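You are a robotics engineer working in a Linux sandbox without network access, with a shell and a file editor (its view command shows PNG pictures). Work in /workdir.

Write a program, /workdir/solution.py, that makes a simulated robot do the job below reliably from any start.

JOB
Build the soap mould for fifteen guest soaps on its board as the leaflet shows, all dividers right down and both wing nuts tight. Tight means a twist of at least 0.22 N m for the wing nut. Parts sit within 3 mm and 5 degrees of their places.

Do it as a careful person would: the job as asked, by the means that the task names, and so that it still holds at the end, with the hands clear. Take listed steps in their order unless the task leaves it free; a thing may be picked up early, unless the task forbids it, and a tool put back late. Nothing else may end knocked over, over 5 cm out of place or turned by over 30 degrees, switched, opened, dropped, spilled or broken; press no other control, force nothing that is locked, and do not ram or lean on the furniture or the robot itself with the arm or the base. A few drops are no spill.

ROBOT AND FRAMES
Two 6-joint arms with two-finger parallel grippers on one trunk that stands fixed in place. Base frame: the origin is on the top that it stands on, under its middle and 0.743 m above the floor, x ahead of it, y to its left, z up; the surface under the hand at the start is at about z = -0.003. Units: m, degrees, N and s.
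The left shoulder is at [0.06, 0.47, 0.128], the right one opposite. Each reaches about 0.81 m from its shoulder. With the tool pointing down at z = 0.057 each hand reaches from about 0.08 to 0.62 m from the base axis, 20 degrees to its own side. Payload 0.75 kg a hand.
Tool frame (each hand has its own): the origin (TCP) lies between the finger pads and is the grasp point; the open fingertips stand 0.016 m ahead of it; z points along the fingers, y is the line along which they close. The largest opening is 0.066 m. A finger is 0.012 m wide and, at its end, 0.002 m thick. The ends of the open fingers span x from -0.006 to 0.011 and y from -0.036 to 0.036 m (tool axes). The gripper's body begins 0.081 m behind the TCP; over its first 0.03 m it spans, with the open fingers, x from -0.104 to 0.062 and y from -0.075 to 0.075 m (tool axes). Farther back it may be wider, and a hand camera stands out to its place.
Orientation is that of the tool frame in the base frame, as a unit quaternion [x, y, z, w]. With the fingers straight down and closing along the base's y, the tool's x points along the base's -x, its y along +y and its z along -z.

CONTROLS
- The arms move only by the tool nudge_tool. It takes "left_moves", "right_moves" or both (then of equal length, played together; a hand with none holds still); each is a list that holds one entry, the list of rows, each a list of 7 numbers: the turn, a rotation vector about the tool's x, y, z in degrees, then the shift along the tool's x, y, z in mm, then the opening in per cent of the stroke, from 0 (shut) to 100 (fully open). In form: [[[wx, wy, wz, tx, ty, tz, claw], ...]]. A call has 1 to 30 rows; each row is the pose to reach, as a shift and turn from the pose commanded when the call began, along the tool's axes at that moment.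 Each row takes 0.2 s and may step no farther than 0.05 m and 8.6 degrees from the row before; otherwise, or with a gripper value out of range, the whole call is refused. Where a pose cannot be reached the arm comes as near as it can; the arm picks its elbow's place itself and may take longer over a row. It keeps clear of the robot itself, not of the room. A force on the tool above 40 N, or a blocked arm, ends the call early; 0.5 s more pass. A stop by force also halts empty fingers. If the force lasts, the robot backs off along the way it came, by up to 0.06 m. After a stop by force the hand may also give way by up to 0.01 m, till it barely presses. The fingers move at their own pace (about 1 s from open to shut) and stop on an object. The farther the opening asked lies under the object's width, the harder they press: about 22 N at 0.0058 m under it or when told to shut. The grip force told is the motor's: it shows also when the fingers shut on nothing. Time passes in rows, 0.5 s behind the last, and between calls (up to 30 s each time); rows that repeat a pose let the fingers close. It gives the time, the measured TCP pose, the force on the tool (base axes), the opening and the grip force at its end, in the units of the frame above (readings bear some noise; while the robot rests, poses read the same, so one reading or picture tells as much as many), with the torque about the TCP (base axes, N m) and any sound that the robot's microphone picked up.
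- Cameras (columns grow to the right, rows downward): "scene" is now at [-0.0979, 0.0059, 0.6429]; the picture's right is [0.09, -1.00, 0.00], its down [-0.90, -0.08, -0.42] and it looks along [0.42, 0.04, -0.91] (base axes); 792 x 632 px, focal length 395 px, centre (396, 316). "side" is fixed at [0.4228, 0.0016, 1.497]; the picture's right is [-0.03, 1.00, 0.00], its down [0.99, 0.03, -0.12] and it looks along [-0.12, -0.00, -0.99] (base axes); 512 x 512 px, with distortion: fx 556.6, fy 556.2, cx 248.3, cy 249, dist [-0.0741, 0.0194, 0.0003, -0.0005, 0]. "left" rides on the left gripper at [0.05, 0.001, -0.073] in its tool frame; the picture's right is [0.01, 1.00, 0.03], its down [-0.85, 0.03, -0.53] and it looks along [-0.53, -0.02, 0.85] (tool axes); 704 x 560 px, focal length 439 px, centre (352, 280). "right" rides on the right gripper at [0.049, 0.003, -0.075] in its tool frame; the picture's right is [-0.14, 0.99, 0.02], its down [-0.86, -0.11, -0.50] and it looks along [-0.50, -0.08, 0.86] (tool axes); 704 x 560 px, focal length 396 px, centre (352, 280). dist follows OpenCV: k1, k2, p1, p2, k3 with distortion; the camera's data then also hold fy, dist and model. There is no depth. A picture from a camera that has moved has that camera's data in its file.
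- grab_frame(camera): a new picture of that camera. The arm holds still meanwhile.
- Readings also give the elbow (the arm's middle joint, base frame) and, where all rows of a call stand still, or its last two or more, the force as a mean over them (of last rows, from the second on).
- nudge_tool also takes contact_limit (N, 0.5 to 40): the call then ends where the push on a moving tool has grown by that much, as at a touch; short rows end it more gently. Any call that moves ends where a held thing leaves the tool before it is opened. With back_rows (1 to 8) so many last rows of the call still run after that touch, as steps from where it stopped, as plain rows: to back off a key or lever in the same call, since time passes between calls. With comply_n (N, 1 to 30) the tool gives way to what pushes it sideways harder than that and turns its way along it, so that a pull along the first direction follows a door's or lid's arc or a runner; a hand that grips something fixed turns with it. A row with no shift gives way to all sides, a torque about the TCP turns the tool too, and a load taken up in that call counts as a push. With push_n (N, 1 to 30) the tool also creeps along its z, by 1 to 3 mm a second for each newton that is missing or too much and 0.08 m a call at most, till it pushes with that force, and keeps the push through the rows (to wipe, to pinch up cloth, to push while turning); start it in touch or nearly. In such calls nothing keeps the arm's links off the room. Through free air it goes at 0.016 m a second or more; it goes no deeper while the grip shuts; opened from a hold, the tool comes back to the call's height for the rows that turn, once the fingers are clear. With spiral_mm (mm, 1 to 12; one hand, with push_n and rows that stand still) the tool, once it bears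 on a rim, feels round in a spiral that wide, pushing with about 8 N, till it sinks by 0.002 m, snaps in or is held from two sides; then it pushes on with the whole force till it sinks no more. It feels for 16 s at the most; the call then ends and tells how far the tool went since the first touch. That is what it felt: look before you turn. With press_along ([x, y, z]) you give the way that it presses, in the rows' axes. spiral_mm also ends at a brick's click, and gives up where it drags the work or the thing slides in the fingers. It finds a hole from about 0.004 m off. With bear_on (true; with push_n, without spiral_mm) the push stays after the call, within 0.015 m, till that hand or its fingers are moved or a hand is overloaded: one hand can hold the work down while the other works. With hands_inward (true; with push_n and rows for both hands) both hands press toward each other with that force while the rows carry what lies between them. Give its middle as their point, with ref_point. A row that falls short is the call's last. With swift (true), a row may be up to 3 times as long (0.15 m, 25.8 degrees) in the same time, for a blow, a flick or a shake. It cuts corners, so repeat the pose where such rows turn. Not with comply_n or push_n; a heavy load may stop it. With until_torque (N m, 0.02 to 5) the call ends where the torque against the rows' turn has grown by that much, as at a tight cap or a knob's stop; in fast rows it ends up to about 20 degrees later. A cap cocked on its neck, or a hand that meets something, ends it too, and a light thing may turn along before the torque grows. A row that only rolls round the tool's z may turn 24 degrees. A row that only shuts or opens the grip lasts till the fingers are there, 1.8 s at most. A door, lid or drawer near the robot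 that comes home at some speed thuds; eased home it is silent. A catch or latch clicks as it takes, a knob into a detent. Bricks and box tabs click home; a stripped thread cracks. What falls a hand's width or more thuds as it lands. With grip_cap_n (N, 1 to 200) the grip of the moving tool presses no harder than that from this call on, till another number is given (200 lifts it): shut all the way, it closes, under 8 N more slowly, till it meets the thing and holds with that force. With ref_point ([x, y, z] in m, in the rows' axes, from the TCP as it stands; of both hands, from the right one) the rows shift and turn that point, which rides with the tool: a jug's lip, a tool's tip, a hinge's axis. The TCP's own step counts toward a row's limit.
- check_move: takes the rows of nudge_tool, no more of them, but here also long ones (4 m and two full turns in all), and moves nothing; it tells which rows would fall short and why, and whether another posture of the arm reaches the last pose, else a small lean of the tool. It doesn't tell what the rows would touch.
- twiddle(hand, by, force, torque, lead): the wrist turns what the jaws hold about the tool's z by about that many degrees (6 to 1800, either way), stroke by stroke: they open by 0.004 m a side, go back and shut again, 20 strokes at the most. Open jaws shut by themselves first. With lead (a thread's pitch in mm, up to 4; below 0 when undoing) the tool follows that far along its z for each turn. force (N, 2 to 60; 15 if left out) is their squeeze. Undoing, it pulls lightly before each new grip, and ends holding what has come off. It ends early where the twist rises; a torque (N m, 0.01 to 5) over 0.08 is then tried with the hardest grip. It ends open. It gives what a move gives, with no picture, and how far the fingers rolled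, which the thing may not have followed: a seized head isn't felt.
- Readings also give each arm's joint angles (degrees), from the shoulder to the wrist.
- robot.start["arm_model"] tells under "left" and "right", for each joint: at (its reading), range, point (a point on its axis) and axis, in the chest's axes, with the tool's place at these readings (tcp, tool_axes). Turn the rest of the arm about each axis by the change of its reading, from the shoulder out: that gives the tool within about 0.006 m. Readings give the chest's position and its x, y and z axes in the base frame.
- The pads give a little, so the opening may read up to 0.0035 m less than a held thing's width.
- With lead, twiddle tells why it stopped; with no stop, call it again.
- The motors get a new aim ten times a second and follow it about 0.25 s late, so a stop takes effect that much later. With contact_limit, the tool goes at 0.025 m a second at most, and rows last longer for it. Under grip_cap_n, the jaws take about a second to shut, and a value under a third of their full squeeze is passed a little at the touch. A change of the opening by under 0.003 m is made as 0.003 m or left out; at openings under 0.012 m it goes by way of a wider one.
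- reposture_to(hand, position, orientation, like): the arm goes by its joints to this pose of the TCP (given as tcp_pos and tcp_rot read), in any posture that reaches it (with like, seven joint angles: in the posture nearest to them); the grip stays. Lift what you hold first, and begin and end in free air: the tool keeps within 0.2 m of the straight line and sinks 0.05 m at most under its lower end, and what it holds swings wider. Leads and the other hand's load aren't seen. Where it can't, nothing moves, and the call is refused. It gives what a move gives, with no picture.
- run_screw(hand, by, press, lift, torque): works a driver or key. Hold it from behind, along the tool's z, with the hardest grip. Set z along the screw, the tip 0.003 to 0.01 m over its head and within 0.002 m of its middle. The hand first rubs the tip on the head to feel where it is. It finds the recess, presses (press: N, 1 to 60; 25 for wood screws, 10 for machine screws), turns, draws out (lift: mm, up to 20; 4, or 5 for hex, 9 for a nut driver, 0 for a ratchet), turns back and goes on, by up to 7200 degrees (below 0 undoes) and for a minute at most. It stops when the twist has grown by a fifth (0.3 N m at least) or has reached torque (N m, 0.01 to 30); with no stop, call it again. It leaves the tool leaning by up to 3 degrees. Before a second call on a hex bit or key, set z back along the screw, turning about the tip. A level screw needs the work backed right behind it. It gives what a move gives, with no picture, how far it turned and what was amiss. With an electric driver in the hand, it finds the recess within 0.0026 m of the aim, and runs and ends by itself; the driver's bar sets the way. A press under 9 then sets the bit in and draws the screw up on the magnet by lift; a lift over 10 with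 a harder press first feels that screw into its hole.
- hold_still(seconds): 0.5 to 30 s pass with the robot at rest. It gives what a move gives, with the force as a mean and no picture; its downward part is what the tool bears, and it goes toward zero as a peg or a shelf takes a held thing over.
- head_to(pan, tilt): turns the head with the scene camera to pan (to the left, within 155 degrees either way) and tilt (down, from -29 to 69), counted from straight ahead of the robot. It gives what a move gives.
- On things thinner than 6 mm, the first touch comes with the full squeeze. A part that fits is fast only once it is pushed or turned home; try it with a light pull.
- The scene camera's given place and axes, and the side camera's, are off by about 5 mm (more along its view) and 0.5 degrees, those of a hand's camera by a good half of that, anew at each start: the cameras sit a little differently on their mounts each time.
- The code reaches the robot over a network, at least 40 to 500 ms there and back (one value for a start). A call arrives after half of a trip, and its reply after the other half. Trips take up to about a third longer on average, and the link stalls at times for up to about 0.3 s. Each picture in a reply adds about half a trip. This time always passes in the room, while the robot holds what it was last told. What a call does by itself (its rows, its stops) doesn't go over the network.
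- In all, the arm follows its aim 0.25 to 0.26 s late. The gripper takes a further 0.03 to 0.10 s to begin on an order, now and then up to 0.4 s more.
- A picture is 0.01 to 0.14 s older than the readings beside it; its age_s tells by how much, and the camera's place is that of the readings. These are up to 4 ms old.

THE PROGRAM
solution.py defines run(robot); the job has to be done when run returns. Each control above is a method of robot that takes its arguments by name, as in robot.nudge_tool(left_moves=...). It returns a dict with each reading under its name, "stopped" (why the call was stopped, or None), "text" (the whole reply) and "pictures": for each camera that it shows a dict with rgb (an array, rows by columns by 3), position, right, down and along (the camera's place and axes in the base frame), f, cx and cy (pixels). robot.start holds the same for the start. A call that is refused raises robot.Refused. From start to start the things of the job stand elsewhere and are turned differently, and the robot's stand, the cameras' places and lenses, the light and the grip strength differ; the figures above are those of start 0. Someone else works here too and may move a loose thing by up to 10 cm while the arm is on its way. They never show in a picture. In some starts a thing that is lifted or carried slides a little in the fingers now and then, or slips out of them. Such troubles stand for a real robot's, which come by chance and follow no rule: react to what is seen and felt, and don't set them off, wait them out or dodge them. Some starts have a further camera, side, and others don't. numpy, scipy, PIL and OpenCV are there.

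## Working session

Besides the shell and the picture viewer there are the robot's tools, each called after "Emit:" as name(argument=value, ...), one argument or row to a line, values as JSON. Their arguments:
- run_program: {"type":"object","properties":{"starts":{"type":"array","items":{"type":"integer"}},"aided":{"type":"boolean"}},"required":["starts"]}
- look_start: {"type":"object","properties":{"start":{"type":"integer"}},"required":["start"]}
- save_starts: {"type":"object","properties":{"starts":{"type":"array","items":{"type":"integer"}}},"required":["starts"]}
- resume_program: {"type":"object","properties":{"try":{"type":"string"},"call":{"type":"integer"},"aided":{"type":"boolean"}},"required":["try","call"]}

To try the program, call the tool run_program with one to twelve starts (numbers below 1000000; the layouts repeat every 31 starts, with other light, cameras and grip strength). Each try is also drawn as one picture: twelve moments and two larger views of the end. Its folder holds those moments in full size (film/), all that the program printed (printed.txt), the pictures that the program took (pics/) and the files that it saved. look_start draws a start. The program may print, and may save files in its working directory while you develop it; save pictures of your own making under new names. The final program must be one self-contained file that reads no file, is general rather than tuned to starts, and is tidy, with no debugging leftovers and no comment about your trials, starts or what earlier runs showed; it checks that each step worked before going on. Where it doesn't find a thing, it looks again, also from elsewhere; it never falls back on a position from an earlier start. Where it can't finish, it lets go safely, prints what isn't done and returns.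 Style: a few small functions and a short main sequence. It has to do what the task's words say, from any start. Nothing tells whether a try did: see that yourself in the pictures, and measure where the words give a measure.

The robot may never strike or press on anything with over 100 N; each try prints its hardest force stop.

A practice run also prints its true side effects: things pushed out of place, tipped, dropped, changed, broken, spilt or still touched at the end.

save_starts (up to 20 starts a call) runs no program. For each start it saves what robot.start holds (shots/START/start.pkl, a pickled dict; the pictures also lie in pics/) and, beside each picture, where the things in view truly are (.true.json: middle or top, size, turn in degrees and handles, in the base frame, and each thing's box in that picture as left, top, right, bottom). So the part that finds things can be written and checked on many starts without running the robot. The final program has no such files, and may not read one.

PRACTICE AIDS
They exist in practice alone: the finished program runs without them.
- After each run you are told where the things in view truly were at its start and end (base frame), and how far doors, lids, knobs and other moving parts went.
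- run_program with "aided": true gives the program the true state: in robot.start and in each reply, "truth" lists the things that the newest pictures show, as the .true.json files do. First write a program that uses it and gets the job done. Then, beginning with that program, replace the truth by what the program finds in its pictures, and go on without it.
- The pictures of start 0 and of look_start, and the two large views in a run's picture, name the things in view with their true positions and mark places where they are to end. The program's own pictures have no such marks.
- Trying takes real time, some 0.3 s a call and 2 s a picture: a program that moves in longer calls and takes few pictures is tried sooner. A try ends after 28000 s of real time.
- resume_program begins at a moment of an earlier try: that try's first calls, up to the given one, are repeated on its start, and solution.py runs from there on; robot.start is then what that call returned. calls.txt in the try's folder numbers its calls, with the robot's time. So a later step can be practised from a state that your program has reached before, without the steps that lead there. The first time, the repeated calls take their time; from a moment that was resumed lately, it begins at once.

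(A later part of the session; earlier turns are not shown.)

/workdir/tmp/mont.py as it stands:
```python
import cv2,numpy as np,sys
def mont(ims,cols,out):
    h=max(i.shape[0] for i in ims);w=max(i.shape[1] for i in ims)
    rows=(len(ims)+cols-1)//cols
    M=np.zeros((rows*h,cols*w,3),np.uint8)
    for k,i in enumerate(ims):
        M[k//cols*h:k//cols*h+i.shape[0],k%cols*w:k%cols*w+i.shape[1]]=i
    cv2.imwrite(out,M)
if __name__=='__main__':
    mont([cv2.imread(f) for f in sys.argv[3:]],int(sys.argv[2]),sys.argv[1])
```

```bash
cd /workdir && cat src/i_move.py dev/foot.py dev/m3.py dev/res.py
```

```text
# ---------------------------------------------------------------- taking and fitting parts

def take(arm, part, grasp, width):
    """Grips a part that lies there or that the other hand holds."""
    giver, expected = arm.other, part.middle
    arm.travel(arm.solve(part.T @ grasp @ BACK), OPEN)
    if giver.load is part:
        regrip(giver, arm.view())
    else:
        share = settle(arm.view(), part, arm.cell.things(part) + arm.bodies()[:2])
        note('second look', share, (part.middle - expected) / MM)
        if share < .5:
            raise Trouble('the part is no longer where it was')
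    arm.line(part.T @ grasp @ shift(z=-28), claw=min(OPEN, width + 16))
    arm.line(part.T @ grasp, .01)
    at = sh(gap(part.T @ grasp, arm.T))
    arm.set_claw(0)
    note('held', arm.opening, arm.read('grip_force'), at[:3], sh(gap(part.T @ grasp, arm.T))[:3])
    if not -2.2 < arm.opening - width < 2:
        raise Trouble('the fingers did not close on the part')
    arm.load, arm.grip = part, inv(arm.T) @ part.T
    if giver.load is part:
        let_go(giver, width + 16)
    else:
        arm.line(LIFT @ arm.T, .012)


def let_go(arm, claw):
    arm.load = None
    arm.set_claw(min(OPEN, claw))
    arm.line(arm.T @ BACK, .012)


def regrip(arm, view):
    """Finds out from a picture how the part sits in the fingers, even if it has slid."""
    part, pads = arm.load, arm.T @ TIP
    slides = np.array([shift(x, 0, z) for x in np.arange(-15, 16, 1.5) for z in np.arange(-9, 16, 1.5)])
    tilts = np.array([turn(y=angle) for angle in np.arange(-15, 15.1, 1.5 * MM / part.shape.radius / DEG)])
    poses = (pads @ slides[:, None] @ tilts @ inv(pads) @ part.T).reshape(-1, 4, 4)
    hands = arm.cell.hands()
    trials = [part.T, Clues(view, hands).rank(part.shape, poses, 2 * MM / view.pixel(part.middle))[0][0]]
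    outcomes = []
    for trial in (Body(part.shape, T) for T in trials):
        share, count = fit([view], [trial], [Group([trial], pads, spread(3, 1, 3, 1, 3, 1))], arm.cell.things(part) + hands, (8, 4, 2))
        outcomes.append((share[0], trial.T))
    share, T = max(outcomes, key=lambda outcome: outcome[0])
    g = sh(gap(np.eye(4), inv(pads) @ T @ inv(part.T) @ pads))
    if abs(g).max() > 2.5 or share < .7: note('regrip', [o[0] for o in outcomes], g)
    if share < .5:
        raise Trouble('the part is not seen in the fingers')
    part.T, arm.grip = T, inv(arm.T) @ T


def watch(arm, T, length):
    """Brings the free hand's camera to where it sees a part of this length at T from a little beside its plane."""
    distance = .17 + length / 4
    postures, choices = viewpoints(arm, T[:3, 3], (distance, distance + .04, distance + .08), (25, 35, 45))
    azimuth, elevation, roll, distance = choices.T
    aside = np.arcsin(abs(np.cos(azimuth * DEG) * T[0, 1] + np.sin(azimuth * DEG) * T[1, 1])) / DEG
    tips = forward(arm.shoulder, postures)[:, :3, 3]
    costs = strain(postures) + abs(aside - 30) / 30 + abs(elevation - 35) / 30 + roll / 90 + 10 * distance + 9 * (tips[:, 0] > .42)
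    return go_and_see(arm, postures, costs)


def gauge(arm, side):
    """Fits both hands' cameras to the mould, and the held part to their pictures."""
    cell, part, own = arm.cell, arm.load, arm.view()
    hands, before = cell.hands(), part.T
    fit([side], cell.mould, [Group([side], part.T, spread(2, 2, 2, .3, .3, .3))], hands + [part], (8, 3))
    regrip(arm, side)
    groups = [Group([side], part.T, spread(2, 2, 2, .3, .3, .3)), Group([own, part], arm.T, spread(1.5, 1.5, 1.5, .2, .2, .2)),
              Group([part], arm.T @ TIP, spread(3, 1, 3, 1, 3, 1))]
    groups += [Group([body], body.T, spread(.4, .4, .1, .2, .05, .1)) for body in cell.mould[1:]]
    share, count = fit([own, side], [part] + cell.mould, groups, hands, (10, 5, 2))
    arm.seen_at(own)
    arm.other.seen_at(side)
    arm.grip = inv(arm.T) @ part.T


def sink(arm, millimetres):
    """The turn of the shoulder that lowers the hand by so much."""
    return np.array([0, millimetres * MM / norm((arm.T[:3, 3] - arm.shoulder)[:2]), 0, 0, 0, 0])


def align(arm, entry):
    """Holds the part just above where lowering the arm from the shoulder takes it to the entry pose."""
    goal = arm.solve(entry @ inv(arm.grip)) - sink(arm, 7)
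    levers = np.array([HAND_LENGTH, HAND_LENGTH, arm.load.shape.size[0] / 2])
    for k in range(12):
        if abs(arm.joints - goal).max() > DEG or ends(arm.load, entry)[:, 2].min() < 3:
            arm.drive([goal - sink(arm, 4), goal])
        *moved, now = forward(arm.shoulder, arm.joints + 1e-4 * np.eye(7, 6)[[1, 3, 4, 5, 6]]) @ arm.grip
        slopes = np.array([gap(now, T) / 1e-4 for T in moved]).T
        change = np.linalg.solve(slopes[[0, 1, 2, 5]], gap(now, entry)[[0, 1, 2, 5]])[1:]
        off = abs(change) * levers > (.18 + .025 * k) * MM
        if not off.any():
            break
        arm.dither(arm.joints + np.r_[0, 0, 0, change * off], np.r_[0, 0, 0, off])
    align.k = k


def ends(part, T):
    """How far, in mm and in its axes, the part's two lower ends are from where they would be at T."""
    points = np.outer([-.5, .5], part.shape.size * [1, 0, 0])
    return (apply(inv(T) @ part.T, points) - points) / MM


def shake(count):
    """Turns of the wrist's joints that wiggle the hand every way, by up to a degree."""
    return DEG * np.sin(np.outer(range(count), [0, 0, 0, 1.57, 1.05, 2.3]))


def enter(arm, entry, mode=0):
    """Sets both ends of the held part a few millimetres into their guides. Tells whether the cameras see them in."""
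    align(arm, entry)
    q0, e0 = arm.joints, ends(arm.load, entry)
    touch = arm.joints + sink(arm, e0[:, 2].mean())
    if mode == 0:
        arm.drive(np.linspace(arm.joints, touch + sink(arm, 6), 6)[1:])
    else:
        rows = [arm.command(q, np.eye(6)[1]) for q in np.linspace(arm.joints, touch + sink(arm, 2), 4)]
        rows += [arm.command(q, np.eye(6)[1]) + w * a for q, w, a in zip(np.linspace(touch + sink(arm, 2), touch + sink(arm, 6), 14), shake(14), np.linspace(.3, .8, 14))]
        arm.send(rows + [arm.command(touch + sink(arm, 6), np.eye(6)[1])] * 2)
    q1 = arm.joints.copy(); e1 = ends(arm.load, entry); q1[1] = touch[1]
    e2 = ends(Body(arm.load.shape, forward(arm.shoulder, q1) @ arm.grip), entry)
    gauge(arm, arm.other.view())
    e = ends(arm.load, entry)
    note('  ENTER', 'ok' if e[:, 2].max() < -1.5 else 'NO', 'm%d k%d' % (mode, align.k), 'h', e0[:, 2], 'rim', e2[0, 0], e2[:, 1], 'z', e1[:, 2], 'seen', e[0, 0], e[:, 1], e[:, 2])
    return e[:, 2].max() < -1.5


def push_home(arm, goal):
    """Slides the part down its guides, a wall along their outer side. Tells whether it has come right down."""
    outward = 2.5 if arm.load.shape in (LONG_WALL, END_WALL) else 0
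    for push in (6, 18, 30):
        arm.line(goal @ shift(0, -outward, -push) @ inv(arm.grip), .004)
        if ends(arm.load, goal)[:, 2].max() > 1:
            arm.send([*(arm.sent + .6 * shake(12)), arm.sent, arm.sent])
        gauge(arm, arm.other.view())
        note('down', push, ends(arm.load, goal).T, arm.read('force')[2])
        if ends(arm.load, goal)[:, 2].max() < 1.2:
            return True
    return False


def insert(arm, place, goal):
    cell, part = arm.cell, arm.load
    above = shift(z=place.slide)
    arm.travel(arm.solve(shift(z=20) @ above @ goal @ inv(arm.grip)))
    gauge(arm, watch(arm.other, above @ goal, part.shape.size[0]))
    for k in range(12):
        align(arm, above @ seat(cell, part.shape, goal))
        gauge(arm, arm.other.view())
        if enter(arm, above @ seat(cell, part.shape, goal), k % 2) and (k > 2 or part.shape not in (END_WALL, LONG_DIVIDER)) and push_home(arm, seat(cell, part.shape, goal)):
            break
        arm.line(shift(z=10 - ends(part, above @ goal)[:, 2].min()) @ arm.T, .005)
    else:
        raise Trouble(f'the {place.name} does not go in')
    arm.drive([arm.joints])
    let_go(arm, arm.opening + 8)
    cell.loose.remove(part)
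    cell.mould.append(part)
    part.T = goal


def seat(cell, shape, goal):
    """A part's place, shifted by as much as the parts that guide its ends are off theirs."""
    host, span = {END_WALL: (LONG_WALL, 59), LONG_DIVIDER: (END_WALL, 108), SHORT_DIVIDER: (LONG_DIVIDER, 19.5)}.get(shape, (None, 0))
    if not host:
        return goal
    misses = []
    for end in apply(goal, np.array([[-span, 0, 45], [span, 0, 45]]) * MM):
        body = min((b for b in cell.mould if b.shape is host), key=lambda b: norm(b.middle - end))
        proper = min((cell.board.T @ T for place in PLACES if place.shape is host for T in place.poses), key=lambda T: norm(T - body.T))
        misses.append((apply(body.T @ inv(proper), end) - end) @ goal[:3, :3] / MM)
    x, y, _ = np.mean(misses, axis=0)
    return goal @ shift(x, y) @ turn(z=(misses[1][1] - misses[0][1]) / max(2 * span, 110) / DEG)


def fetch(cell, place):
    goal = cell.board.T @ place.poses[0]
    part = min((b for b in cell.loose if b.shape is place.shape), key=lambda b: norm(b.middle - goal[:3, 3]))
    arm = plan(cell, part, place)[0][0]
    arm.other.park()
    arm.offsets = arm.usual_offsets
    if not inspect(arm, part):
        raise Trouble(f'the {place.name} is not where it was')
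    steps = plan(cell, part, place)
    note('PLAN', place.name, [(a.side, (g @ TIP)[0, 3].round(3), round(np.arcsin(g[0, 2]) / DEG)) for a, g, _, _ in steps])
    steps[0][0].other.park()
    for arm, grasp, width, T in steps:
        take(arm, part, grasp, width)
        if T is not steps[-1][3]:
            arm.travel(arm.solve(T @ grasp))
    arm.other.park()
    insert(arm, place, T)



# ---- dev
import pickle, time, traceback
np.set_printoptions(precision=2, suppress=True, linewidth=220)
NOTES = open('notes.txt', 'w', buffering=1)
def fmt(x):
    if isinstance(x, (list, tuple, np.ndarray)): return '[' + ' '.join(map(fmt, x)) + ']'
    if isinstance(x, (float, np.floating)): return ('%.2f' % x if abs(x) < 1 else '%.1f' % x).replace('0.', '.', int(abs(x) < 1))
    return str(x)
def note(*a): print('%d:' % LOG.n, *map(fmt, a), file=NOTES)
def sh(g): return np.r_[g[:3] / MM, g[3:] / DEG].round(2)
class Log:
    def __init__(s, robot):
        s.r = robot; s.start = robot.start; s.Refused = robot.Refused; s.log = []; s.n = 0; s.truth = robot.start.get('truth')
        s.add('start', {}, robot.start)
    def add(s, name, kw, r):
        d = dict(r); d['pictures'] = {k: {a: b for a, b in v.items() if a != 'rgb'} for k, v in r['pictures'].items()}
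        s.log.append(dict(name=name, kw=kw, r=d))
    def __getattr__(s, name):
        def f(**kw):
            for e in s.log[::-1]:
                if e['name'] != 'grab_frame': break
                e['after'] = state()
            r = getattr(s.r, name)(**kw); s.add(name, kw, r); s.n += 1
            if name == 'grab_frame': s.truth = r.get('truth'); s.log[-1]['state'] = state()
            if r.get('stopped'): note('STOPPED', r['stopped'])
            return r
        return f
SHAPES = {k: v for k, v in list(globals().items()) if isinstance(v, Shape)}
def name_of(b): return next(k for k, v in SHAPES.items() if v is b.shape)
def state():
    c = CELL
    d = dict(table=c.table, **{k: [(name_of(b), b.T.copy()) for b in getattr(c, k)] for k in ('mould', 'loose', 'fixtures')})
    d['arms'] = [{k: (c.loose.index(v) if v in c.loose else None) if k == 'load' else copy(v) for k, v in vars(a).items() if k != 'cell'} for a in c.arms]
    return d
_init = Cell.__init__
def init(self, robot):
    global CELL
    CELL = self; _init(self, robot)
Cell.__init__ = init
_drive = Arm.drive
def drive(self, path, *a, **k):
    b = self.told_joints
    _drive(self, path, *a, **k)
    LOG.log[-1]['drive'] = dict(side=self.side, before=b, path=np.array(path) - self.offsets, sent=self.sent, after=self.told_joints, k=k)
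Arm.drive = drive
_run = globals().get('run')
def run(robot):
    global LOG
    LOG = Log(robot); t = time.time()
    try: globals().get('main', _run)(LOG)
    except Exception: note(traceback.format_exc()[-500:]); print(traceback.format_exc().splitlines()[-1])
    finally:
        LOG.log[-1]['end'] = state(); note('wall', round(time.time() - t), 'cpu', round(time.process_time()), 'clock', CELL.reading['clock'])
        pickle.dump(LOG.log, open('log.pkl', 'wb'))
def resume(robot):
    import base64, zlib
    first, last, st, n = pickle.loads(zlib.decompress(base64.b64decode(STATE)))
    robot.start = first; robot.n = n; robot.log = [dict(name='start', r=first)] + [dict(name='none', r=dict(last, pictures={}))] * n
    c = Cell(robot); c.reading = last; c.table = st['table']
    for k in ('mould', 'loose', 'fixtures'): setattr(c, k, [Body(SHAPES[a], T) for a, T in st[k]])
    c.board = c.mould[0]
    for a, d in zip(c.arms, st['arms']):
        vars(a).update(d); a.load = None if d['load'] is None else c.loose[d['load']]
    return c
def main(robot):
    cell = Cell(robot)
    for arm in cell.arms: arm.park()
    view = cell.overview()
    find_fixtures(cell, view); take_stock(cell, view, STOCK)
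    for arm in cell.arms: calibrate(arm); arm.park()
    cell.picture('scene'); note('READY')
    for place in PLACES[:12]:
        fetch(cell, place); cell.picture('scene'); note('READY')
"""res.py run_start n : writes dev/state.py for resuming after call n (a grab_frame)"""
import sys,glob,pickle,base64,zlib
a=sys.argv[1];n=int(sys.argv[2])
d=glob.glob('/workdir/runs/%03d_start%s'%(int(a.split('_')[0]),a.split('_')[1]))[0];log=pickle.load(open(d+'/log.pkl','rb'))
last=next(e['r'] for e in log[n::-1] if 'left_tcp_pos' in e['r'])
st=log[n].get('after' if len(sys.argv)>3 else 'state')
open('/workdir/dev/state.py','w').write('STATE = %r\n'%base64.b64encode(zlib.compress(pickle.dumps((log[0]['r'],last,st,n)))))
```

View /workdir/start0/pics/000_scene.png

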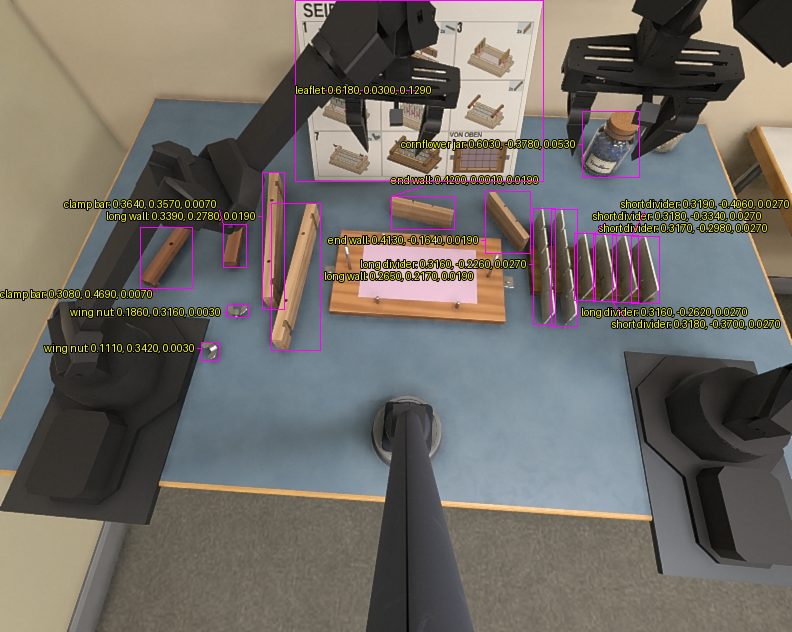

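```bash
cd /workdir && ls runs | tail -30; cat runs/015_start0/notes.txt | cut -c1-200 | head -90; cat dev/eng.py dev/v.py dev/z.py dev/p1.py
```

```text
008_start12
008_start13
008_start16
008_start2
008_start21
008_start26
008_start28
008_start3
008_start30
008_start4
008_start8
008_start9
009_start0
009_start1
009_start2
010_start0
010_start1
011_start0
011_start4
012_start4
013_start0
013_start2
013_start4
013_start9
014_start0
014_start2
015_start0
015_start2
015_start9
016_start2
53: READY
55: PLAN long wall [[left .00 0]]
57: second look .87 [.01 .07 -.26]
60: held 17.6 22.0 [-.80 1.4 .06] [-1.0 1.6 -.85]
79:   ENTER ok m0 k0 h [8.8 5.5] rim -.66 [-.92 -1.2] z [-5.1 -4.0] seen .27 [-.03 .01] [-4.9 -4.4]
82: down 6 [[-.15 -.15] [-.12 -.11] [-.50 -.51]] 14.6
86: READY
90: PLAN long wall [[left .00 0]]
94: second look .91 [.31 2.4 -2.3]
97: held 17.6 21.7 [-.50 1.0 -.82] [-.38 1.2 -.89]
129:   ENTER ok m0 k11 h [7.5 11.2] rim .83 [.85 .73] z [-2.7 -4.7] seen .08 [.46 .24] [-2.8 -4.5]
132: down 6 [[.47 .47] [-.44 -.59] [-.11 -.72]] 15.0
136: READY
139: PLAN end wall [[left -.02 15]]
142: second look .80 [-.53 -1.2 .81]
145: held 11.5 21.8 [.68 .75 -1.3] [.21 .46 -1.7]
164:   ENTER ok m0 k4 h [6.8 5.3] rim -.05 [-.38 -.56] z [-6.6 -5.7] seen .78 [-1.2 -1.1] [-6.3 -5.8]
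177:   ENTER ok m1 k2 h [8.1 7.8] rim -1.2 [-1.5 -1.4] z [-7.7 -5.6] seen -.15 [-2.2 -2.5] [-7.8 -6.1]
186:   ENTER ok m0 k0 h [7.3 6.4] rim -.43 [-.29 -.74] z [-6.3 -5.3] seen .10 [-.82 -1.2] [-6.3 -4.9]
200:   ENTER ok m1 k3 h [8.8 8.0] rim -.86 [-.15 -.38] z [-6.5 -4.8] seen .08 [-.94 -1.1] [-6.5 -4.9]
203: down 6 [[.29 .29] [-.44 -.82] [-.25 -.62]] 16.6
207: READY
210: PLAN end wall [[right -.02 15]]
212: second look .99 [-.84 -.56 -.01]
215: held 11.5 22.0 [-1.8 -1.8 -2.4] [-1.9 -1.1 -2.2]
230:   ENTER ok m0 k0 h [8.1 9.0] rim .21 [-.26 -.40] z [-4.6 -5.3] seen .04 [-.87 -1.1] [-5.0 -5.3]
243:   ENTER ok m1 k1 h [8.7 8.6] rim -.42 [.33 .40] z [-4.4 -6.7] seen -.61 [-.47 -.71] [-4.6 -6.5]
255:   ENTER ok m0 k4 h [7.9 8.6] rim .51 [.07 .47] z [-4.5 -5.2] seen .14 [-.72 -.47] [-4.7 -5.2]
270:   ENTER ok m1 k5 h [6.7 7.2] rim .18 [.45 .51] z [-5.0 -5.8] seen -.18 [-.41 -.81] [-5.2 -5.8]
273: down 6 [[.05 .05] [-.11 .15] [-.08 -.27]] 17.0
277: READY
283: PLAN long divider [[right .00 0]]
287: second look .86 [.13 -1.8 -.16]
290: held 2.2 21.2 [-.91 -.73 -.02] [-.59 -.20 -.23]
308:   ENTER ok m0 k0 h [3.4 6.4] rim -.17 [.23 .45] z [-3.7 -3.0] seen -.87 [.50 .44] [-3.6 -3.4]
339:   ENTER ok m1 k8 h [4.4 7.0] rim -.95 [.51 .66] z [-6.5 -8.8] seen -1.4 [1.3 1.0] [-5.4 -10.0]
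380:   ENTER ok m0 k10 h [6.3 9.9] rim .10 [.65 .01] z [-5.8 -7.0] seen -.84 [1.2 .60] [-5.7 -6.8]
391:   ENTER ok m1 k3 h [3.1 6.6] rim .85 [.03 .45] z [-6.1 -5.2] seen -.21 [.79 .48] [-6.0 -5.7]
395: down 6 [[.85 .85] [-.24 -.34] [.08 .11]] 12.3
399: READY
403: PLAN long divider [[right .00 0]]
405: second look .95 [.71 .80 -.76]
408: held 2.2 22.0 [.02 -.74 -.30] [.11 -.56 -.85]
414: regrip [.35 .85] [.27 1.0 10.7 .16 .28 .35]
446:   ENTER ok m0 k11 h [4.6 8.2] rim -1.0 [-.32 .27] z [-2.9 -1.3] seen -.89 [.00 -.31] [-2.7 -1.7]
479:   ENTER ok m1 k5 h [3.0 6.2] rim -.44 [1.0 1.6] z [-3.9 -4.0] seen -1.6 [1.1 .84] [-4.3 -3.5]
530:   ENTER NO m0 k11 h [6.4 9.7] rim -.69 [-.23 .04] z [-2.2 -2.8] seen -1.3 [-.80 .53] [.04 -2.5]
553:   ENTER ok m1 k4 h [3.5 6.5] rim -.66 [.82 1.7] z [-5.5 -7.1] seen -1.9 [1.5 1.3] [-6.1 -7.0]
557: down 6 [[.95 .95] [.22 .39] [.68 2.3]] 9.3
561: down 18 [[1.0 1.0] [-.01 .19] [-.13 .27]] 17.5
565: READY
569: PLAN short divider [[right -.03 15]]
571: second look 1.0 [.97 .02 .56]
574: held 2.2 21.8 [1.1 -1.4 .37] [1.7 -1.2 -.08]
600:   ENTER ok m0 k4 h [3.7 3.1] rim -.95 [-1.1 -1.2] z [-5.2 -6.7] seen -.90 [-1.4 -1.4] [-5.4 -6.8]
604: down 6 [[1.1 .93] [.60 .23] [-.24 5.2]] 14.6
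607: down 18 [[1.5 1.5] [.61 .10] [-.17 -.07]] 23.0
611: READY
615: PLAN short divider [[right .00 0]]
617: second look 1.0 [-.86 -.24 .15]
620: held 2.2 22.0 [1.1 -.00 -.18] [.19 -.23 -1.6]
641:   ENTER ok m0 k2 h [3.8 4.0] rim -.14 [-.80 -.49] z [-4.0 -4.9] seen -.07 [-1.2 -1.00] [-4.2 -5.0]
645: down 6 [[-.65 -.66] [.73 .96] [-.30 .84]] 16.4
649: READY
654: PLAN short divider [[right .00 0]]
656: second look 1.0 [-.34 -.56 .21]
659: held 2.2 22.6 [-.03 .19 .64] [-.13 .20 .35]
675:   ENTER ok m0 k0 h [8.5 9.4] rim .01 [-.57 -.50] z [-5.2 -5.7] seen -.20 [-.96 -.73] [-4.8 -5.7]
679: down 6 [[-.56 -.56] [1.2 1.3] [-.40 .71]] 10.4
683: READY
688: PLAN short divider [[right .00 0]]
690: second look .98 [-.14 -2.4 -.43]
693: held 2.2 22.0 [-.19 -.90 -.29] [-.28 -.50 -.29]
712:   ENTER ok m0 k2 h [8.0 7.6] rim -.24 [-.14 .22] z [-3.9 -6.1] seen -.69 [-.49 -.39] [-4.0 -6.2]
715: down 6 [[-.67 -.67] [.86 .74] [-.48 .83]] 16.1
719: READY
722: PLAN clamp bar [[left -.01 30] [right .02 -30]]
724: second look .89 [-1.1 -.89 1.7]
727: held 23.0 22.0 [-.69 -.32 -.13] [-.71 -.93 -.85]
732: regrip [.73 .79] [-.95 -.32 -.66 .53 -6.3 -.54]
735: held 23.0 21.8 [-.32 -.41 -.99] [.22 .31 -1.4]
745: regrip [.89 .88] [-2.6 4.1 .54 -.08 -3.4 .30]
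756:   ENTER ok m0 k2 h [6.7 7.1] rim .67 [-.07 -.16] z [-6.0 -3.9] seen .65 [.58 .31] [-5.8 -3.7]
759: down 6 [[-.43 -.43] [.15 -.71] [.06 -.64]] 18.4
763: READY
768: PLAN clamp bar [[left .00 0]]
770: second look .37 [-1.3 -2.8 -2.0]
770: ution.py", line 1262, in run
    try: globals().get('main', _run)(LOG)
         ~~~~~~~~~~~~~~~~~~~~~~~~~~~^^^^^
import sys,glob,pickle,json,time,os
sys.path.insert(0,'/workdir/tmp')
from mont import mont
for f in sorted(glob.glob('/workdir/src/*.py')): exec(compile(open(f).read(),f,'exec'))
np.set_printoptions(precision=2,suppress=True,linewidth=200)
def load(run):
    log=pickle.load(open(run+'/log.pkl','rb'))
    files=[f for f in sorted(glob.glob(run+'/pics/*.png'),key=lambda f:int(f.split('/')[-1].split('_')[0])) if '/000_' not in f]
    V=[];last=log[0]['r'];i=0
    for n,e in enumerate(log[1:]):
        if 'clock' in e['r']: last=e['r']
        for c,p in e['r']['pictures'].items():
            v=dict(p);v['cam']=c;v['file']=files[i];i+=1;assert c in v['file']
            v['last']=last;v['n']=n+1
            v['rgb']=cv2.imread(v['file'])[...,::-1];v['truth']=e['r'].get('truth');V.append(v)
    return log,V
def draw(view,bodies,others=(),crop=None,s=2,gam=1):
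    e=Edges(view,bodies,others);e.search(3);_,b=e.match(np.zeros(len(e.points)),1.5)
    x0,y0,x1,y1=crop or (0,0,*view.rgb.shape[1::-1])
    im=cv2.resize((255*(view.rgb[y0:y1,x0:x1,::-1]/255)**gam).astype(np.uint8),None,fx=s,fy=s,interpolation=cv2.INTER_CUBIC)
    for p,k in zip(e.pixels,b):
        cv2.circle(im,tuple(np.round((((p-[x0,y0]+.5)*s-.5)*8)).astype(int).tolist()),8 if s>1.5 else 5,(0,255,0) if k>.2 else (0,0,255),-1,cv2.LINE_AA,3)
    return im
def sh(g): return np.r_[g[:3]/MM,g[3:]/DEG].round(2)
from scipy.spatial import cKDTree
def refine(make,par,items,reaches=(6,4,3,2,2),sig=1.,hide=None):
    """items: list of (view, [poses of the body], groups maker, others)"""
    names=list(par);p=np.array([par[k] for k in names],float);p0=p.copy()
    for reach in reaches:
        S=make(**dict(zip(names,p)));dS=[(make(**dict(zip(names,p+1e-4*e))).points-S.points)/1e-4 for e in np.eye(len(p))]
        tree=cKDTree(S.points);rows=[]
        groups=[]
        for it in items: groups+=[g for g in it[3] if g not in groups]
        sets=[];Js=[]
        for view,mine,rest,_,others in items:
            for b in mine: b.shape=S
            e=Edges(view,mine+rest,others);e.search(reach)
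            Jp=np.zeros((len(e.points),len(p)))
            for k,b in enumerate(mine):
                m=e.owner==k;idx=tree.query(apply(inv(b.T),e.points[m]))[1]
                for j,d in enumerate(dS): Jp[m,j]=((view.project(e.points[m]+1e-3*d[idx]@b.T[:3,:3].T)[0]-e.pixels[m])*e.across[m]).sum(1)/1e-3*sig
            sets.append(e);Js.append(np.c_[Jp,e.slopes(mine+rest,groups)])
        J=np.vstack(Js);worth=np.concatenate([e.worth for e in sets]);step=np.zeros(J.shape[1])
        tot=np.r_[(p-p0)/sig,np.concatenate([getattr(g,'tot',np.zeros(6)) for g in groups])]
        for width in np.geomspace(reach,.7,10):
            found,belief=np.hstack([e.match(s@step,width) for e,s in zip(sets,Js)])
            W=J.T*(belief*worth/max(.5,width/2)**2);H=W@J+np.eye(len(step));step=np.linalg.solve(H,W@found-tot)
        p+=step[:len(p)]*sig
        for g,s in zip(groups,step[len(p):].reshape(-1,6)): g.move(s);g.tot=getattr(g,'tot',0)+s
    sd=np.sqrt(np.diag(inv(H)))*sig
    print(' '.join('%s=%.2f(%.2f)'%t for t in zip(names,p,sd)),'res',np.median(abs(found-J@step)[belief>.2]).round(2),'share',(belief>.2).mean().round(2))
    return dict(zip(names,p))
def tcp(r,s): return pose(r[s+'_tcp_pos'],Rotation.from_quat(r[s+'_tcp_rot']).as_matrix())
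SH={'left':np.array([.06,.47,.128]),'right':np.array([.06,-.47,.128])}
def jr(r,s): return np.radians(r[s+'_joint angles'])[[0,1,3,4,5,6]]*([1]*6 if s=='right' else [-1,1,1,-1,1,-1])
def wire(view,bodies,gam=.6,col=(0,255,0)):
    im=(255*(view.rgb[...,::-1]/255)**gam).astype(np.uint8).copy()
    for b in bodies:
        p,f=view.project(apply(b.T,b.shape.points))
        for q in p[(f>.02)&view.shows(p)]: im[int(q[1]+.5),int(q[0]+.5)]=col
    return im
SP={'long wall':LONG_WALL,'end wall':END_WALL,'long divider':LONG_DIVIDER,'short divider':SHORT_DIVIDER,'clamp bar':BAR,'wing nut':NUT}
def scenes(start=False):
    for d in sorted(glob.glob('/workdir/runs/008*'))+['/workdir/runs/007_start0']:
        log=pickle.load(open(d+'/log.pkl','rb'));p=dict(log[4]['r']['pictures']['scene']);p['rgb']=cv2.imread(sorted(glob.glob(d+'/pics/*scene.png'))[-1])[...,::-1]
        yield d.split('start')[1],View(p,camera_pose(p)),log[4]['r']['truth'],log[6]['state']['mould'][0][1] if 'state' in log[6] else log[-1]['end']['mould'][0][1],[]
    if start:
        B=pickle.load(open('/workdir/tmp/boards2.pkl','rb'))
        for i in (1,5,6,7,10,11,14,15,17,18,19,20,22,23,24,25,27,29):
            r=pickle.load(open(f'/workdir/shots/{i}/start.pkl','rb'));p=r['pictures']['scene']
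            yield 's%d'%i,View(p,camera_pose(p)),json.load(open(f'/workdir/shots/{i}/pics/000_scene.true.json'))['things'],B[i],[]
SHAPES={k:v for k,v in list(globals().items()) if isinstance(v,Shape)}
def name_of(b): return next(k for k,v in SHAPES.items() if v is b.shape)
class Fake:
    def __init__(s,r): s.start=r
def getlog(d): return pickle.load(open(d+'/log.pkl','rb'))
def restore(log,n,key='state'):
    c=Cell(Fake(log[0]['r']));st=log[n][key]
    c.reading=next(e['r'] for e in log[n::-1] if 'left_tcp_pos' in e['r'])
    c.table=st['table']
    for k in('mould','loose','fixtures'): setattr(c,k,[Body(SHAPES[a],T) for a,T in st[k]])
    c.board=c.mould[0] if c.mould else None
    for a,d in zip(c.arms,st['arms']):
        vars(a).update(d);a.load=None if d['load'] is None else c.loose[d['load']]
    return c
def getpic(d,log,n):
    files=[f for f in sorted(glob.glob(d+'/pics/*.png'),key=lambda f:int(f.split('/')[-1].split('_')[0])) if '/000_' not in f]
    i=sum(len(e['r']['pictures']) for e in log[1:n]);(c,p),=log[n]['r']['pictures'].items();assert c in files[i]
    return dict(p,rgb=cv2.imread(files[i])[...,::-1],cam=c)
"""v.py run n... : pictures at calls n with the model as known at the next picture (+) or then"""
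from eng import *
if os.path.exists("/workdir/tmp/m.png"): os.remove("/workdir/tmp/m.png")
ims=[];S=float(os.environ.get('S',1))
for a in sys.argv[1:]:
    if '_' in a: d=glob.glob('/workdir/runs/%03d_start%s'%(int(a.split('_')[0]),a.split('_')[1]))[0];log=getlog(d);continue
    n=int(a.rstrip('+-'))
    while log[n]['name']!='grab_frame': n-=1
    p=getpic(d,log,n);c=restore(log,n,'after' if a[-1]=='+' else 'state')
    arm=next((x for x in c.arms if x.side==p['cam']),None)
    v=View(p,arm.T@arm.mount if arm else camera_pose(p))
    im=p['rgb'][...,::-1].copy() if a[-1]=='-' else draw(v,c.mould+c.loose,c.hands(),s=1,gam=.8)
    cv2.putText(im,str(n),(5,20),0,.7,(0,255,255),2);ims.append(cv2.resize(im,None,fx=S,fy=S,interpolation=cv2.INTER_AREA))
mont(ims,min(len(ims),int(os.environ.get('C',2))),'/workdir/tmp/m.png')
"""z.py run n... : zoomed crops at the two lower ends of the load"""
from eng import *
ims=[];R=int(os.environ.get('R',40));Z=float(os.environ.get('Z',0))
for a in sys.argv[1:]:
    if '_' in a: d=glob.glob('/workdir/runs/%03d_start%s'%(int(a.split('_')[0]),a.split('_')[1]))[0];log=getlog(d);continue
    n=int(a);p=getpic(d,log,n);c=restore(log,n,'after')
    arm=next(x for x in c.arms if x.side==p['cam']);v=View(p,arm.T@arm.mount);part=next(x.load for x in c.arms if x.load)
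    for s in(-.5,.5):
        P=apply(part.T,part.shape.size*[s,0,0]);P[2]=c.board.T[2,3]+.045
        x,y=np.clip(v.project(P)[0].astype(int),R,[704-R,560-R])
        ims.append(draw(v,c.mould+[part],c.hands(),crop=(x-R,y-R,x+R,y+R),s=160/R,gam=.8))
mont(ims,4,'/workdir/tmp/m.png')
from eng import *
from multiprocessing import Pool
BO=pickle.load(open('/workdir/tmp/boards2.pkl','rb'))
def world(i):
    r=pickle.load(open(f'/workdir/shots/{i}/start.pkl','rb'));c=Cell(Fake(r))
    B=BO[i];B=B@turn(z=0 if B[1,0]>0 else 180)
    seen={}
    for f in glob.glob(f'/workdir/shots/{i}/pics/*.true.json'):
        for t in json.load(open(f))['things']: seen[(t['name'],tuple(np.round(t['centre'],3)))]=t
    c.table=min(t['centre'][2] for t in seen.values() if t['name']=='long wall')-.0225
    c.board=Body(BOARD,pose([*B[:2,3],c.table+.017],about(2,np.arctan2(B[1,0],B[0,0]))));c.mould=[c.board]
    c.fixtures=[Body(MAST,pose((0,0,c.table)))]+[Body(PEDESTAL,pose([*a.shoulder[:2],c.table])) for a in c.arms]
    for t in seen.values():
        if t['name'] in SP:
            s=SP[t['name']];c.loose.append(Body(s,pose(t['centre'])@turn(z=t['yaw']+(90 if s is BAR else 180))@turn(x=90 if s is NUT and t.get('tilt',90)>45 else 0)@pose(-s.middle)))
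        if t['name']=='leaflet': c.fixtures.append(Body(LEAFLET,pose(t['centre'])@turn(z=t['yaw'])@pose(-LEAFLET.middle)))
        if 'jar' in t['name']: c.fixtures.append(Body(Shape([(UNSEEN,rod(0,0,38,-56,57))]),pose(t['centre'])))
    D=[b for b in c.loose if b.shape in (LONG_DIVIDER,SHORT_DIVIDER)]
    c.fixtures.append(Body(RACK,pose([*np.mean([b.middle for b in D],0)[:2],c.table],D[0].T)))
    return c
def gs(T):
    t=T@TIP;return '%d/%d%s'%(round(t[0,3]/MM),round(np.arcsin(t[0,2])/DEG),'' if abs(t[1,1])>.5 and t[2,2]<0 else 'E')
def job(i):
    c=world(i);L=[];t0=time.time()
    for p in PLACES[:12]:
        g=c.board.T@p.poses[0]
        part=min([b for b in c.loose if b.shape is p.shape],key=lambda b:norm(b.middle-g[:3,3]))
        try:
            st=plan(c,part,p);L.append('>'.join(a.side[0].upper()+gs(T) for a,T,w,_ in st)+('(%.0f)'%plan.cost)*int(plan.cost>2.5))
        except Trouble: L.append('NONE')
        c.loose.remove(part);part.T=g;c.mould.append(part)
    return '%d: '%i+' '.join(L)+' t%d'%(time.time()-t0)
if __name__=='__main__':
    for l in Pool(2).imap(job,[int(a) for a in sys.argv[1:]] or range(31)): print(l,flush=True)
```

```bash
cd /workdir && cat runs/015_start2/notes.txt | cut -c1-170 | head -70; cat runs/015_start9/notes.txt | cut -c1-170
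```

```text
54: READY
56: PLAN long wall [[left .00 0]]
58: second look .85 [-.46 .79 .42]
61: held 17.4 33.0 [-1.1 .82 -.50] [-1.5 1.1 -1.4]
87:   ENTER NO m0 k5 h [13.6 10.7] rim -.41 [-.52 .68] z [-3.1 .41] seen -.44 [-.06 .35] [-1.3 -1.6]
99:   ENTER ok m1 k2 h [9.7 8.3] rim -.97 [-.40 -.49] z [-7.5 -1.8] seen .65 [.44 .23] [-7.2 -2.3]
102: down 6 [[.02 .02] [-.36 -.43] [.07 -.84]] 18.2
106: READY
110: PLAN long wall [[left .00 0]]
112: second look .88 [.39 1.2 .01]
115: held 17.4 33.1 [-.90 -.67 1.5] [-.51 -.54 1.2]
134:   ENTER ok m0 k4 h [8.2 11.2] rim .42 [.11 .43] z [-1.7 -6.7] seen -.34 [-.63 .13] [-1.7 -6.3]
137: down 6 [[-.03 -.03] [-.01 -.07] [-.64 -.93]] 18.1
141: READY
144: PLAN end wall [[left -.02 15]]
146: second look .93 [.05 -.31 .13]
149: held 11.4 32.8 [.80 -.77 4.2] [.61 -.66 3.5]
155: regrip [.95 .95] [2.8 -.69 -2.1 .76 .09 .26]
170:   ENTER NO m0 k3 h [9.8 7.4] rim .16 [.56 .58] z [-.49 -.34] seen .30 [.75 .71] [-.32 -.55]
184:   ENTER NO m1 k2 h [8.2 7.3] rim -.71 [-1.4 -1.4] z [-5.7 -3.3] seen 1.1 [-1.8 -1.3] [-6.8 -.97]
195: regrip [.58 .93] [1.0 -.39 .09 .26 4.3 .67]
195:   ENTER NO m0 k1 h [6.7 6.3] rim 1.5 [.60 .45] z [-3.2 -.84] seen -.24 [.67 -.28] [-.11 -6.7]
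212:   ENTER NO m1 k5 h [7.5 6.1] rim 1.3 [.62 .89] z [-1.1 .28] seen 1.1 [.86 1.4] [-.25 -.69]
242:   ENTER NO m0 k10 h [9.0 6.2] rim .11 [.71 .31] z [-.30 -.36] seen .46 [.64 .55] [-.19 -.65]
265: regrip [.62 .94] [1.0 -.30 -.18 .22 3.7 .21]
265:   ENTER ok m1 k2 h [9.2 7.8] rim .72 [-.14 -.57] z [-5.5 -2.7] seen .00 [-.81 -1.8] [-2.9 -7.3]
268: down 6 [[1.3 1.3] [-.35 -.32] [-.58 .02]] 11.6
272: READY
277: PLAN end wall [[right .03 0]]
281: second look .99 [.68 -1.5 -.34]
284: held 11.0 32.9 [-.51 -.55 .02] [-.20 -.74 -1.5]
303:   ENTER ok m0 k2 h [4.4 5.4] rim .31 [-.01 .10] z [-6.4 -6.7] seen -.38 [-.73 -.62] [-6.3 -7.1]
321: regrip [.87 .87] [-3.1 -.33 .35 -.12 -.70 -.18]
321:   ENTER ok m1 k1 h [4.0 4.8] rim -.77 [-.72 -.55] z [-6.7 -7.9] seen -1.0 [-1.0 -1.5] [-7.2 -7.8]
336:   ENTER ok m0 k4 h [5.3 6.6] rim -.10 [-.40 -.60] z [-5.6 -5.6] seen -.56 [-.88 -.86] [-5.7 -5.7]
356:   ENTER NO m1 k2 h [5.2 5.6] rim -2.7 [-.29 -.21] z [-3.9 -5.7] seen -4.1 [-.65 -.89] [-.01 -7.2]
367:   ENTER ok m0 k4 h [5.6 5.5] rim -.29 [-.68 -.44] z [-4.8 -6.1] seen -.44 [-1.0 -.89] [-4.9 -5.9]
370: down 6 [[-.11 -.11] [-1.3 -.39] [-.55 .02]] 8.0
374: READY
378: PLAN long divider [[right .00 30]]
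380: second look .92 [-1.4 .40 .07]
383: held 1.8 33.2 [-.97 .86 -.18] [.15 .68 -.33]
409:   ENTER NO m0 k11 h [4.0 4.7] rim -1.6 [.77 .01] z [-1.7 -2.6] seen -1.6 [.57 .13] [-1.5 -2.6]
417: regrip [.85 .85] [2.6 -1.4 -.22 -.41 .11 .43]
424:   ENTER NO m1 k3 h [4.6 6.9] rim .94 [-.30 .71] z [-2.2 -.98] seen 2.4 [.01 .76] [-3.0 -.01]
448:   ENTER NO m0 k7 h [5.8 7.5] rim .44 [.45 .26] z [-1.6 -.89] seen .31 [.32 .36] [.02 -2.4]
481:   ENTER NO m1 k11 h [6.0 8.0] rim 1.3 [-.60 .32] z [-.68 -.96] seen 1.2 [-.58 .22] [-.96 -.65]
490:   ENTER NO m0 k2 h [6.6 8.1] rim .36 [-.01 .50] z [-2.0 -3.5] seen -.64 [.07 .42] [-.18 -5.5]
520:   ENTER NO m1 k11 h [4.1 6.0] rim -1.5 [.75 1.9] z [-2.8 -4.0] seen -2.5 [1.5 1.3] [-.02 -6.8]
544: regrip [.86 .88] [3.2 -1.4 -.21 -.22 1.5 .29]
544:   ENTER NO m0 k5 h [3.8 6.0] rim .36 [.16 .29] z [-2.5 -2.6] seen -2.7 [-.43 .42] [-1.1 -5.7]
576:   ENTER NO m1 k11 h [4.7 7.5] rim .44 [1.9 3.1] z [-2.8 -2.4] seen 2.7 [2.8 3.3] [-3.9 -.09]
586:   ENTER NO m0 k0 h [7.0 8.5] rim .27 [.30 .49] z [-1.9 -3.7] seen -.74 [.33 .51] [-.02 -5.6]
604:   ENTER ok m1 k7 h [3.7 5.4] rim -.33 [-.84 -.36] z [-3.5 -4.0] seen -1.6 [-1.7 .42] [-2.3 -6.6]
608: down 6 [[.96 .93] [-2.5 -.12] [.57 3.6]] 8.2
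612: down 18 [[1.4 1.4] [-3.3 -.48] [.14 .27]] 20.4
616: READY
619: PLAN long divider [[right .02 -15]]
621: second look .88 [-1.3 .64 .37]
624: held 2.2 32.9 [-.77 -.19 .22] [-1.8 -.19 -1.7]
652:   ENTER NO m0 k11 h [8.7 4.8] rim -.20 [.95 .90] z [-.06 -1.8] seen -.75 [.80 .76] [-.36 -1.7]
673:   ENTER ok m1 k6 h [7.4 6.3] rim .15 [-.14 1.0] z [-5.0 -2.4] seen 1.9 [-.50 .96] [-6.8 -1.7]
697: regrip [.90 .89] [4.1 1.2 .46 -.42 1.6 -.56]
697:   ENTER NO m0 k6 h [5.0 4.1] rim -.12 [.39 .24] z [-2.2 -1.6] seen 4.2 [-.74 .00] [-5.8 -.97]
710:   ENTER ok m1 k3 h [7.6 5.3] rim -.03 [-1.0 -.38] z [-5.6 -4.2] seen .67 [-.78 .13] [-5.1 -4.3]
714: down 6 [[-.01 -.02] [-.34 1.5] [.61 -.22]] 9.3
718: READY
721: PLAN short divider [[right -.03 30] [left .03 -15]]
723: second look 1.0 [1.1 .46 .90]
726: held 1.8 33.2 [.35 -.43 -.66] [.74 -.72 -.66]
57: READY
59: PLAN long wall [[left .01 -45]]
61: second look .91 [.24 -.88 1.8]
64: held 17.4 28.3 [.70 .05 .57] [1.1 -.74 .59]
65: STOPPED stopped in row 7 (left hand): the held thing left the tool; the commanded pose is now the measured one
65: 1255, in drive
    _drive(self, path, *a, **k)
    ~~~~~~^^^^^^^^^^^^^^^^^^^^^
  File "solution.py", line 657, in drive
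    self.send(commands[1:] + commands[-1:] * 2, claw)
    ~~~~~~~~~^^^^^^^^^^^^^^^^^^^^^^^^^^^^^^^^^^^^^^^^
  File "solution.py", line 640, in send
    raise Trouble(f'the {self.side} arm was stopped: {stopped or "out of reach"}')
<run_path>.Trouble: the left arm was stopped: stopped in row 7 (left hand): the held thing left the tool; the commanded pose is now the measured one

65: wall 221 cpu 49 clock 257.6
```

```bash
cd /workdir/dev && S=.75 C=3 python3 v.py 15_0 306+ 307+ 394+ 15_2 487+ 488+ 489+ && ls ../runs/015_start0 && cat ../shots/0/pics/000_scene.true.json | head -c 1800
```

```text
calls.txt
film
film.png
log.pkl
notes.txt
pics
printed.txt
solution.py
{"time_s": 0.0, "things": [{"name": "long wall", "centre": [0.265, 0.217, 0.019], "size": [0.284, 0.018, 0.045], "yaw": -2.0, "tilt": 0, "foot_top_z": [-0.003, 0.042], "box": [271, 203, 320, 350]}, {"name": "end wall", "centre": [0.42, 0.001, 0.019], "size": [0.123, 0.012, 0.045], "yaw": 78.0, "tilt": 0, "foot_top_z": [-0.003, 0.042], "box": [391, 196, 454, 229]}, {"name": "long wall", "centre": [0.339, 0.278, 0.019], "size": [0.284, 0.018, 0.045], "yaw": 10.0, "tilt": 0, "foot_top_z": [-0.003, 0.042], "box": [262, 172, 284, 309]}, {"name": "end wall", "centre": [0.413, -0.164, 0.019], "size": [0.123, 0.012, 0.045], "yaw": 31.0, "tilt": 0, "foot_top_z": [-0.003, 0.042], "box": [485, 191, 530, 253]}, {"name": "long divider", "centre": [0.316, -0.226, 0.027], "size": [0.219, 0.003, 0.052], "yaw": 1.0, "tilt": 0, "foot_top_z": [0.001, 0.053], "box": [533, 208, 555, 324]}, {"name": "long divider", "centre": [0.316, -0.262, 0.027], "size": [0.219, 0.003, 0.052], "yaw": 1.0, "tilt": 0, "foot_top_z": [0.001, 0.053], "box": [551, 209, 577, 326]}, {"name": "short divider", "centre": [0.317, -0.298, 0.027], "size": [0.113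, 0.003, 0.052], "yaw": 1.0, "tilt": 0, "foot_top_z": [0.001, 0.053], "box": [574, 233, 595, 300]}, {"name": "short divider", "centre": [0.318, -0.334, 0.027], "size": [0.113, 0.003, 0.052], "yaw": 1.0, "tilt": 0, "foot_top_z": [0.001, 0.053], "box": [593, 234, 616, 301]}, {"name": "short divider", "centre": [0.318, -0.37, 0.027], "size": [0.113, 0.003, 0.052], "yaw": 1.0, "tilt": 0, "foot_top_z": [0.001, 0.053], "box": [612, 235, 638, 302]}, {"name": "short divider", "centre": [0.319, -0.406, 0.027], "size": [0.113, 0.003, 0.052], "yaw": 1.0, "tilt": 0, "foot_top_z": [0.001, 0.053], "box": [631, 236, 659, 303]}, {"name": "clamp bar", "centre": [0.364, 0.357, 0.0
```

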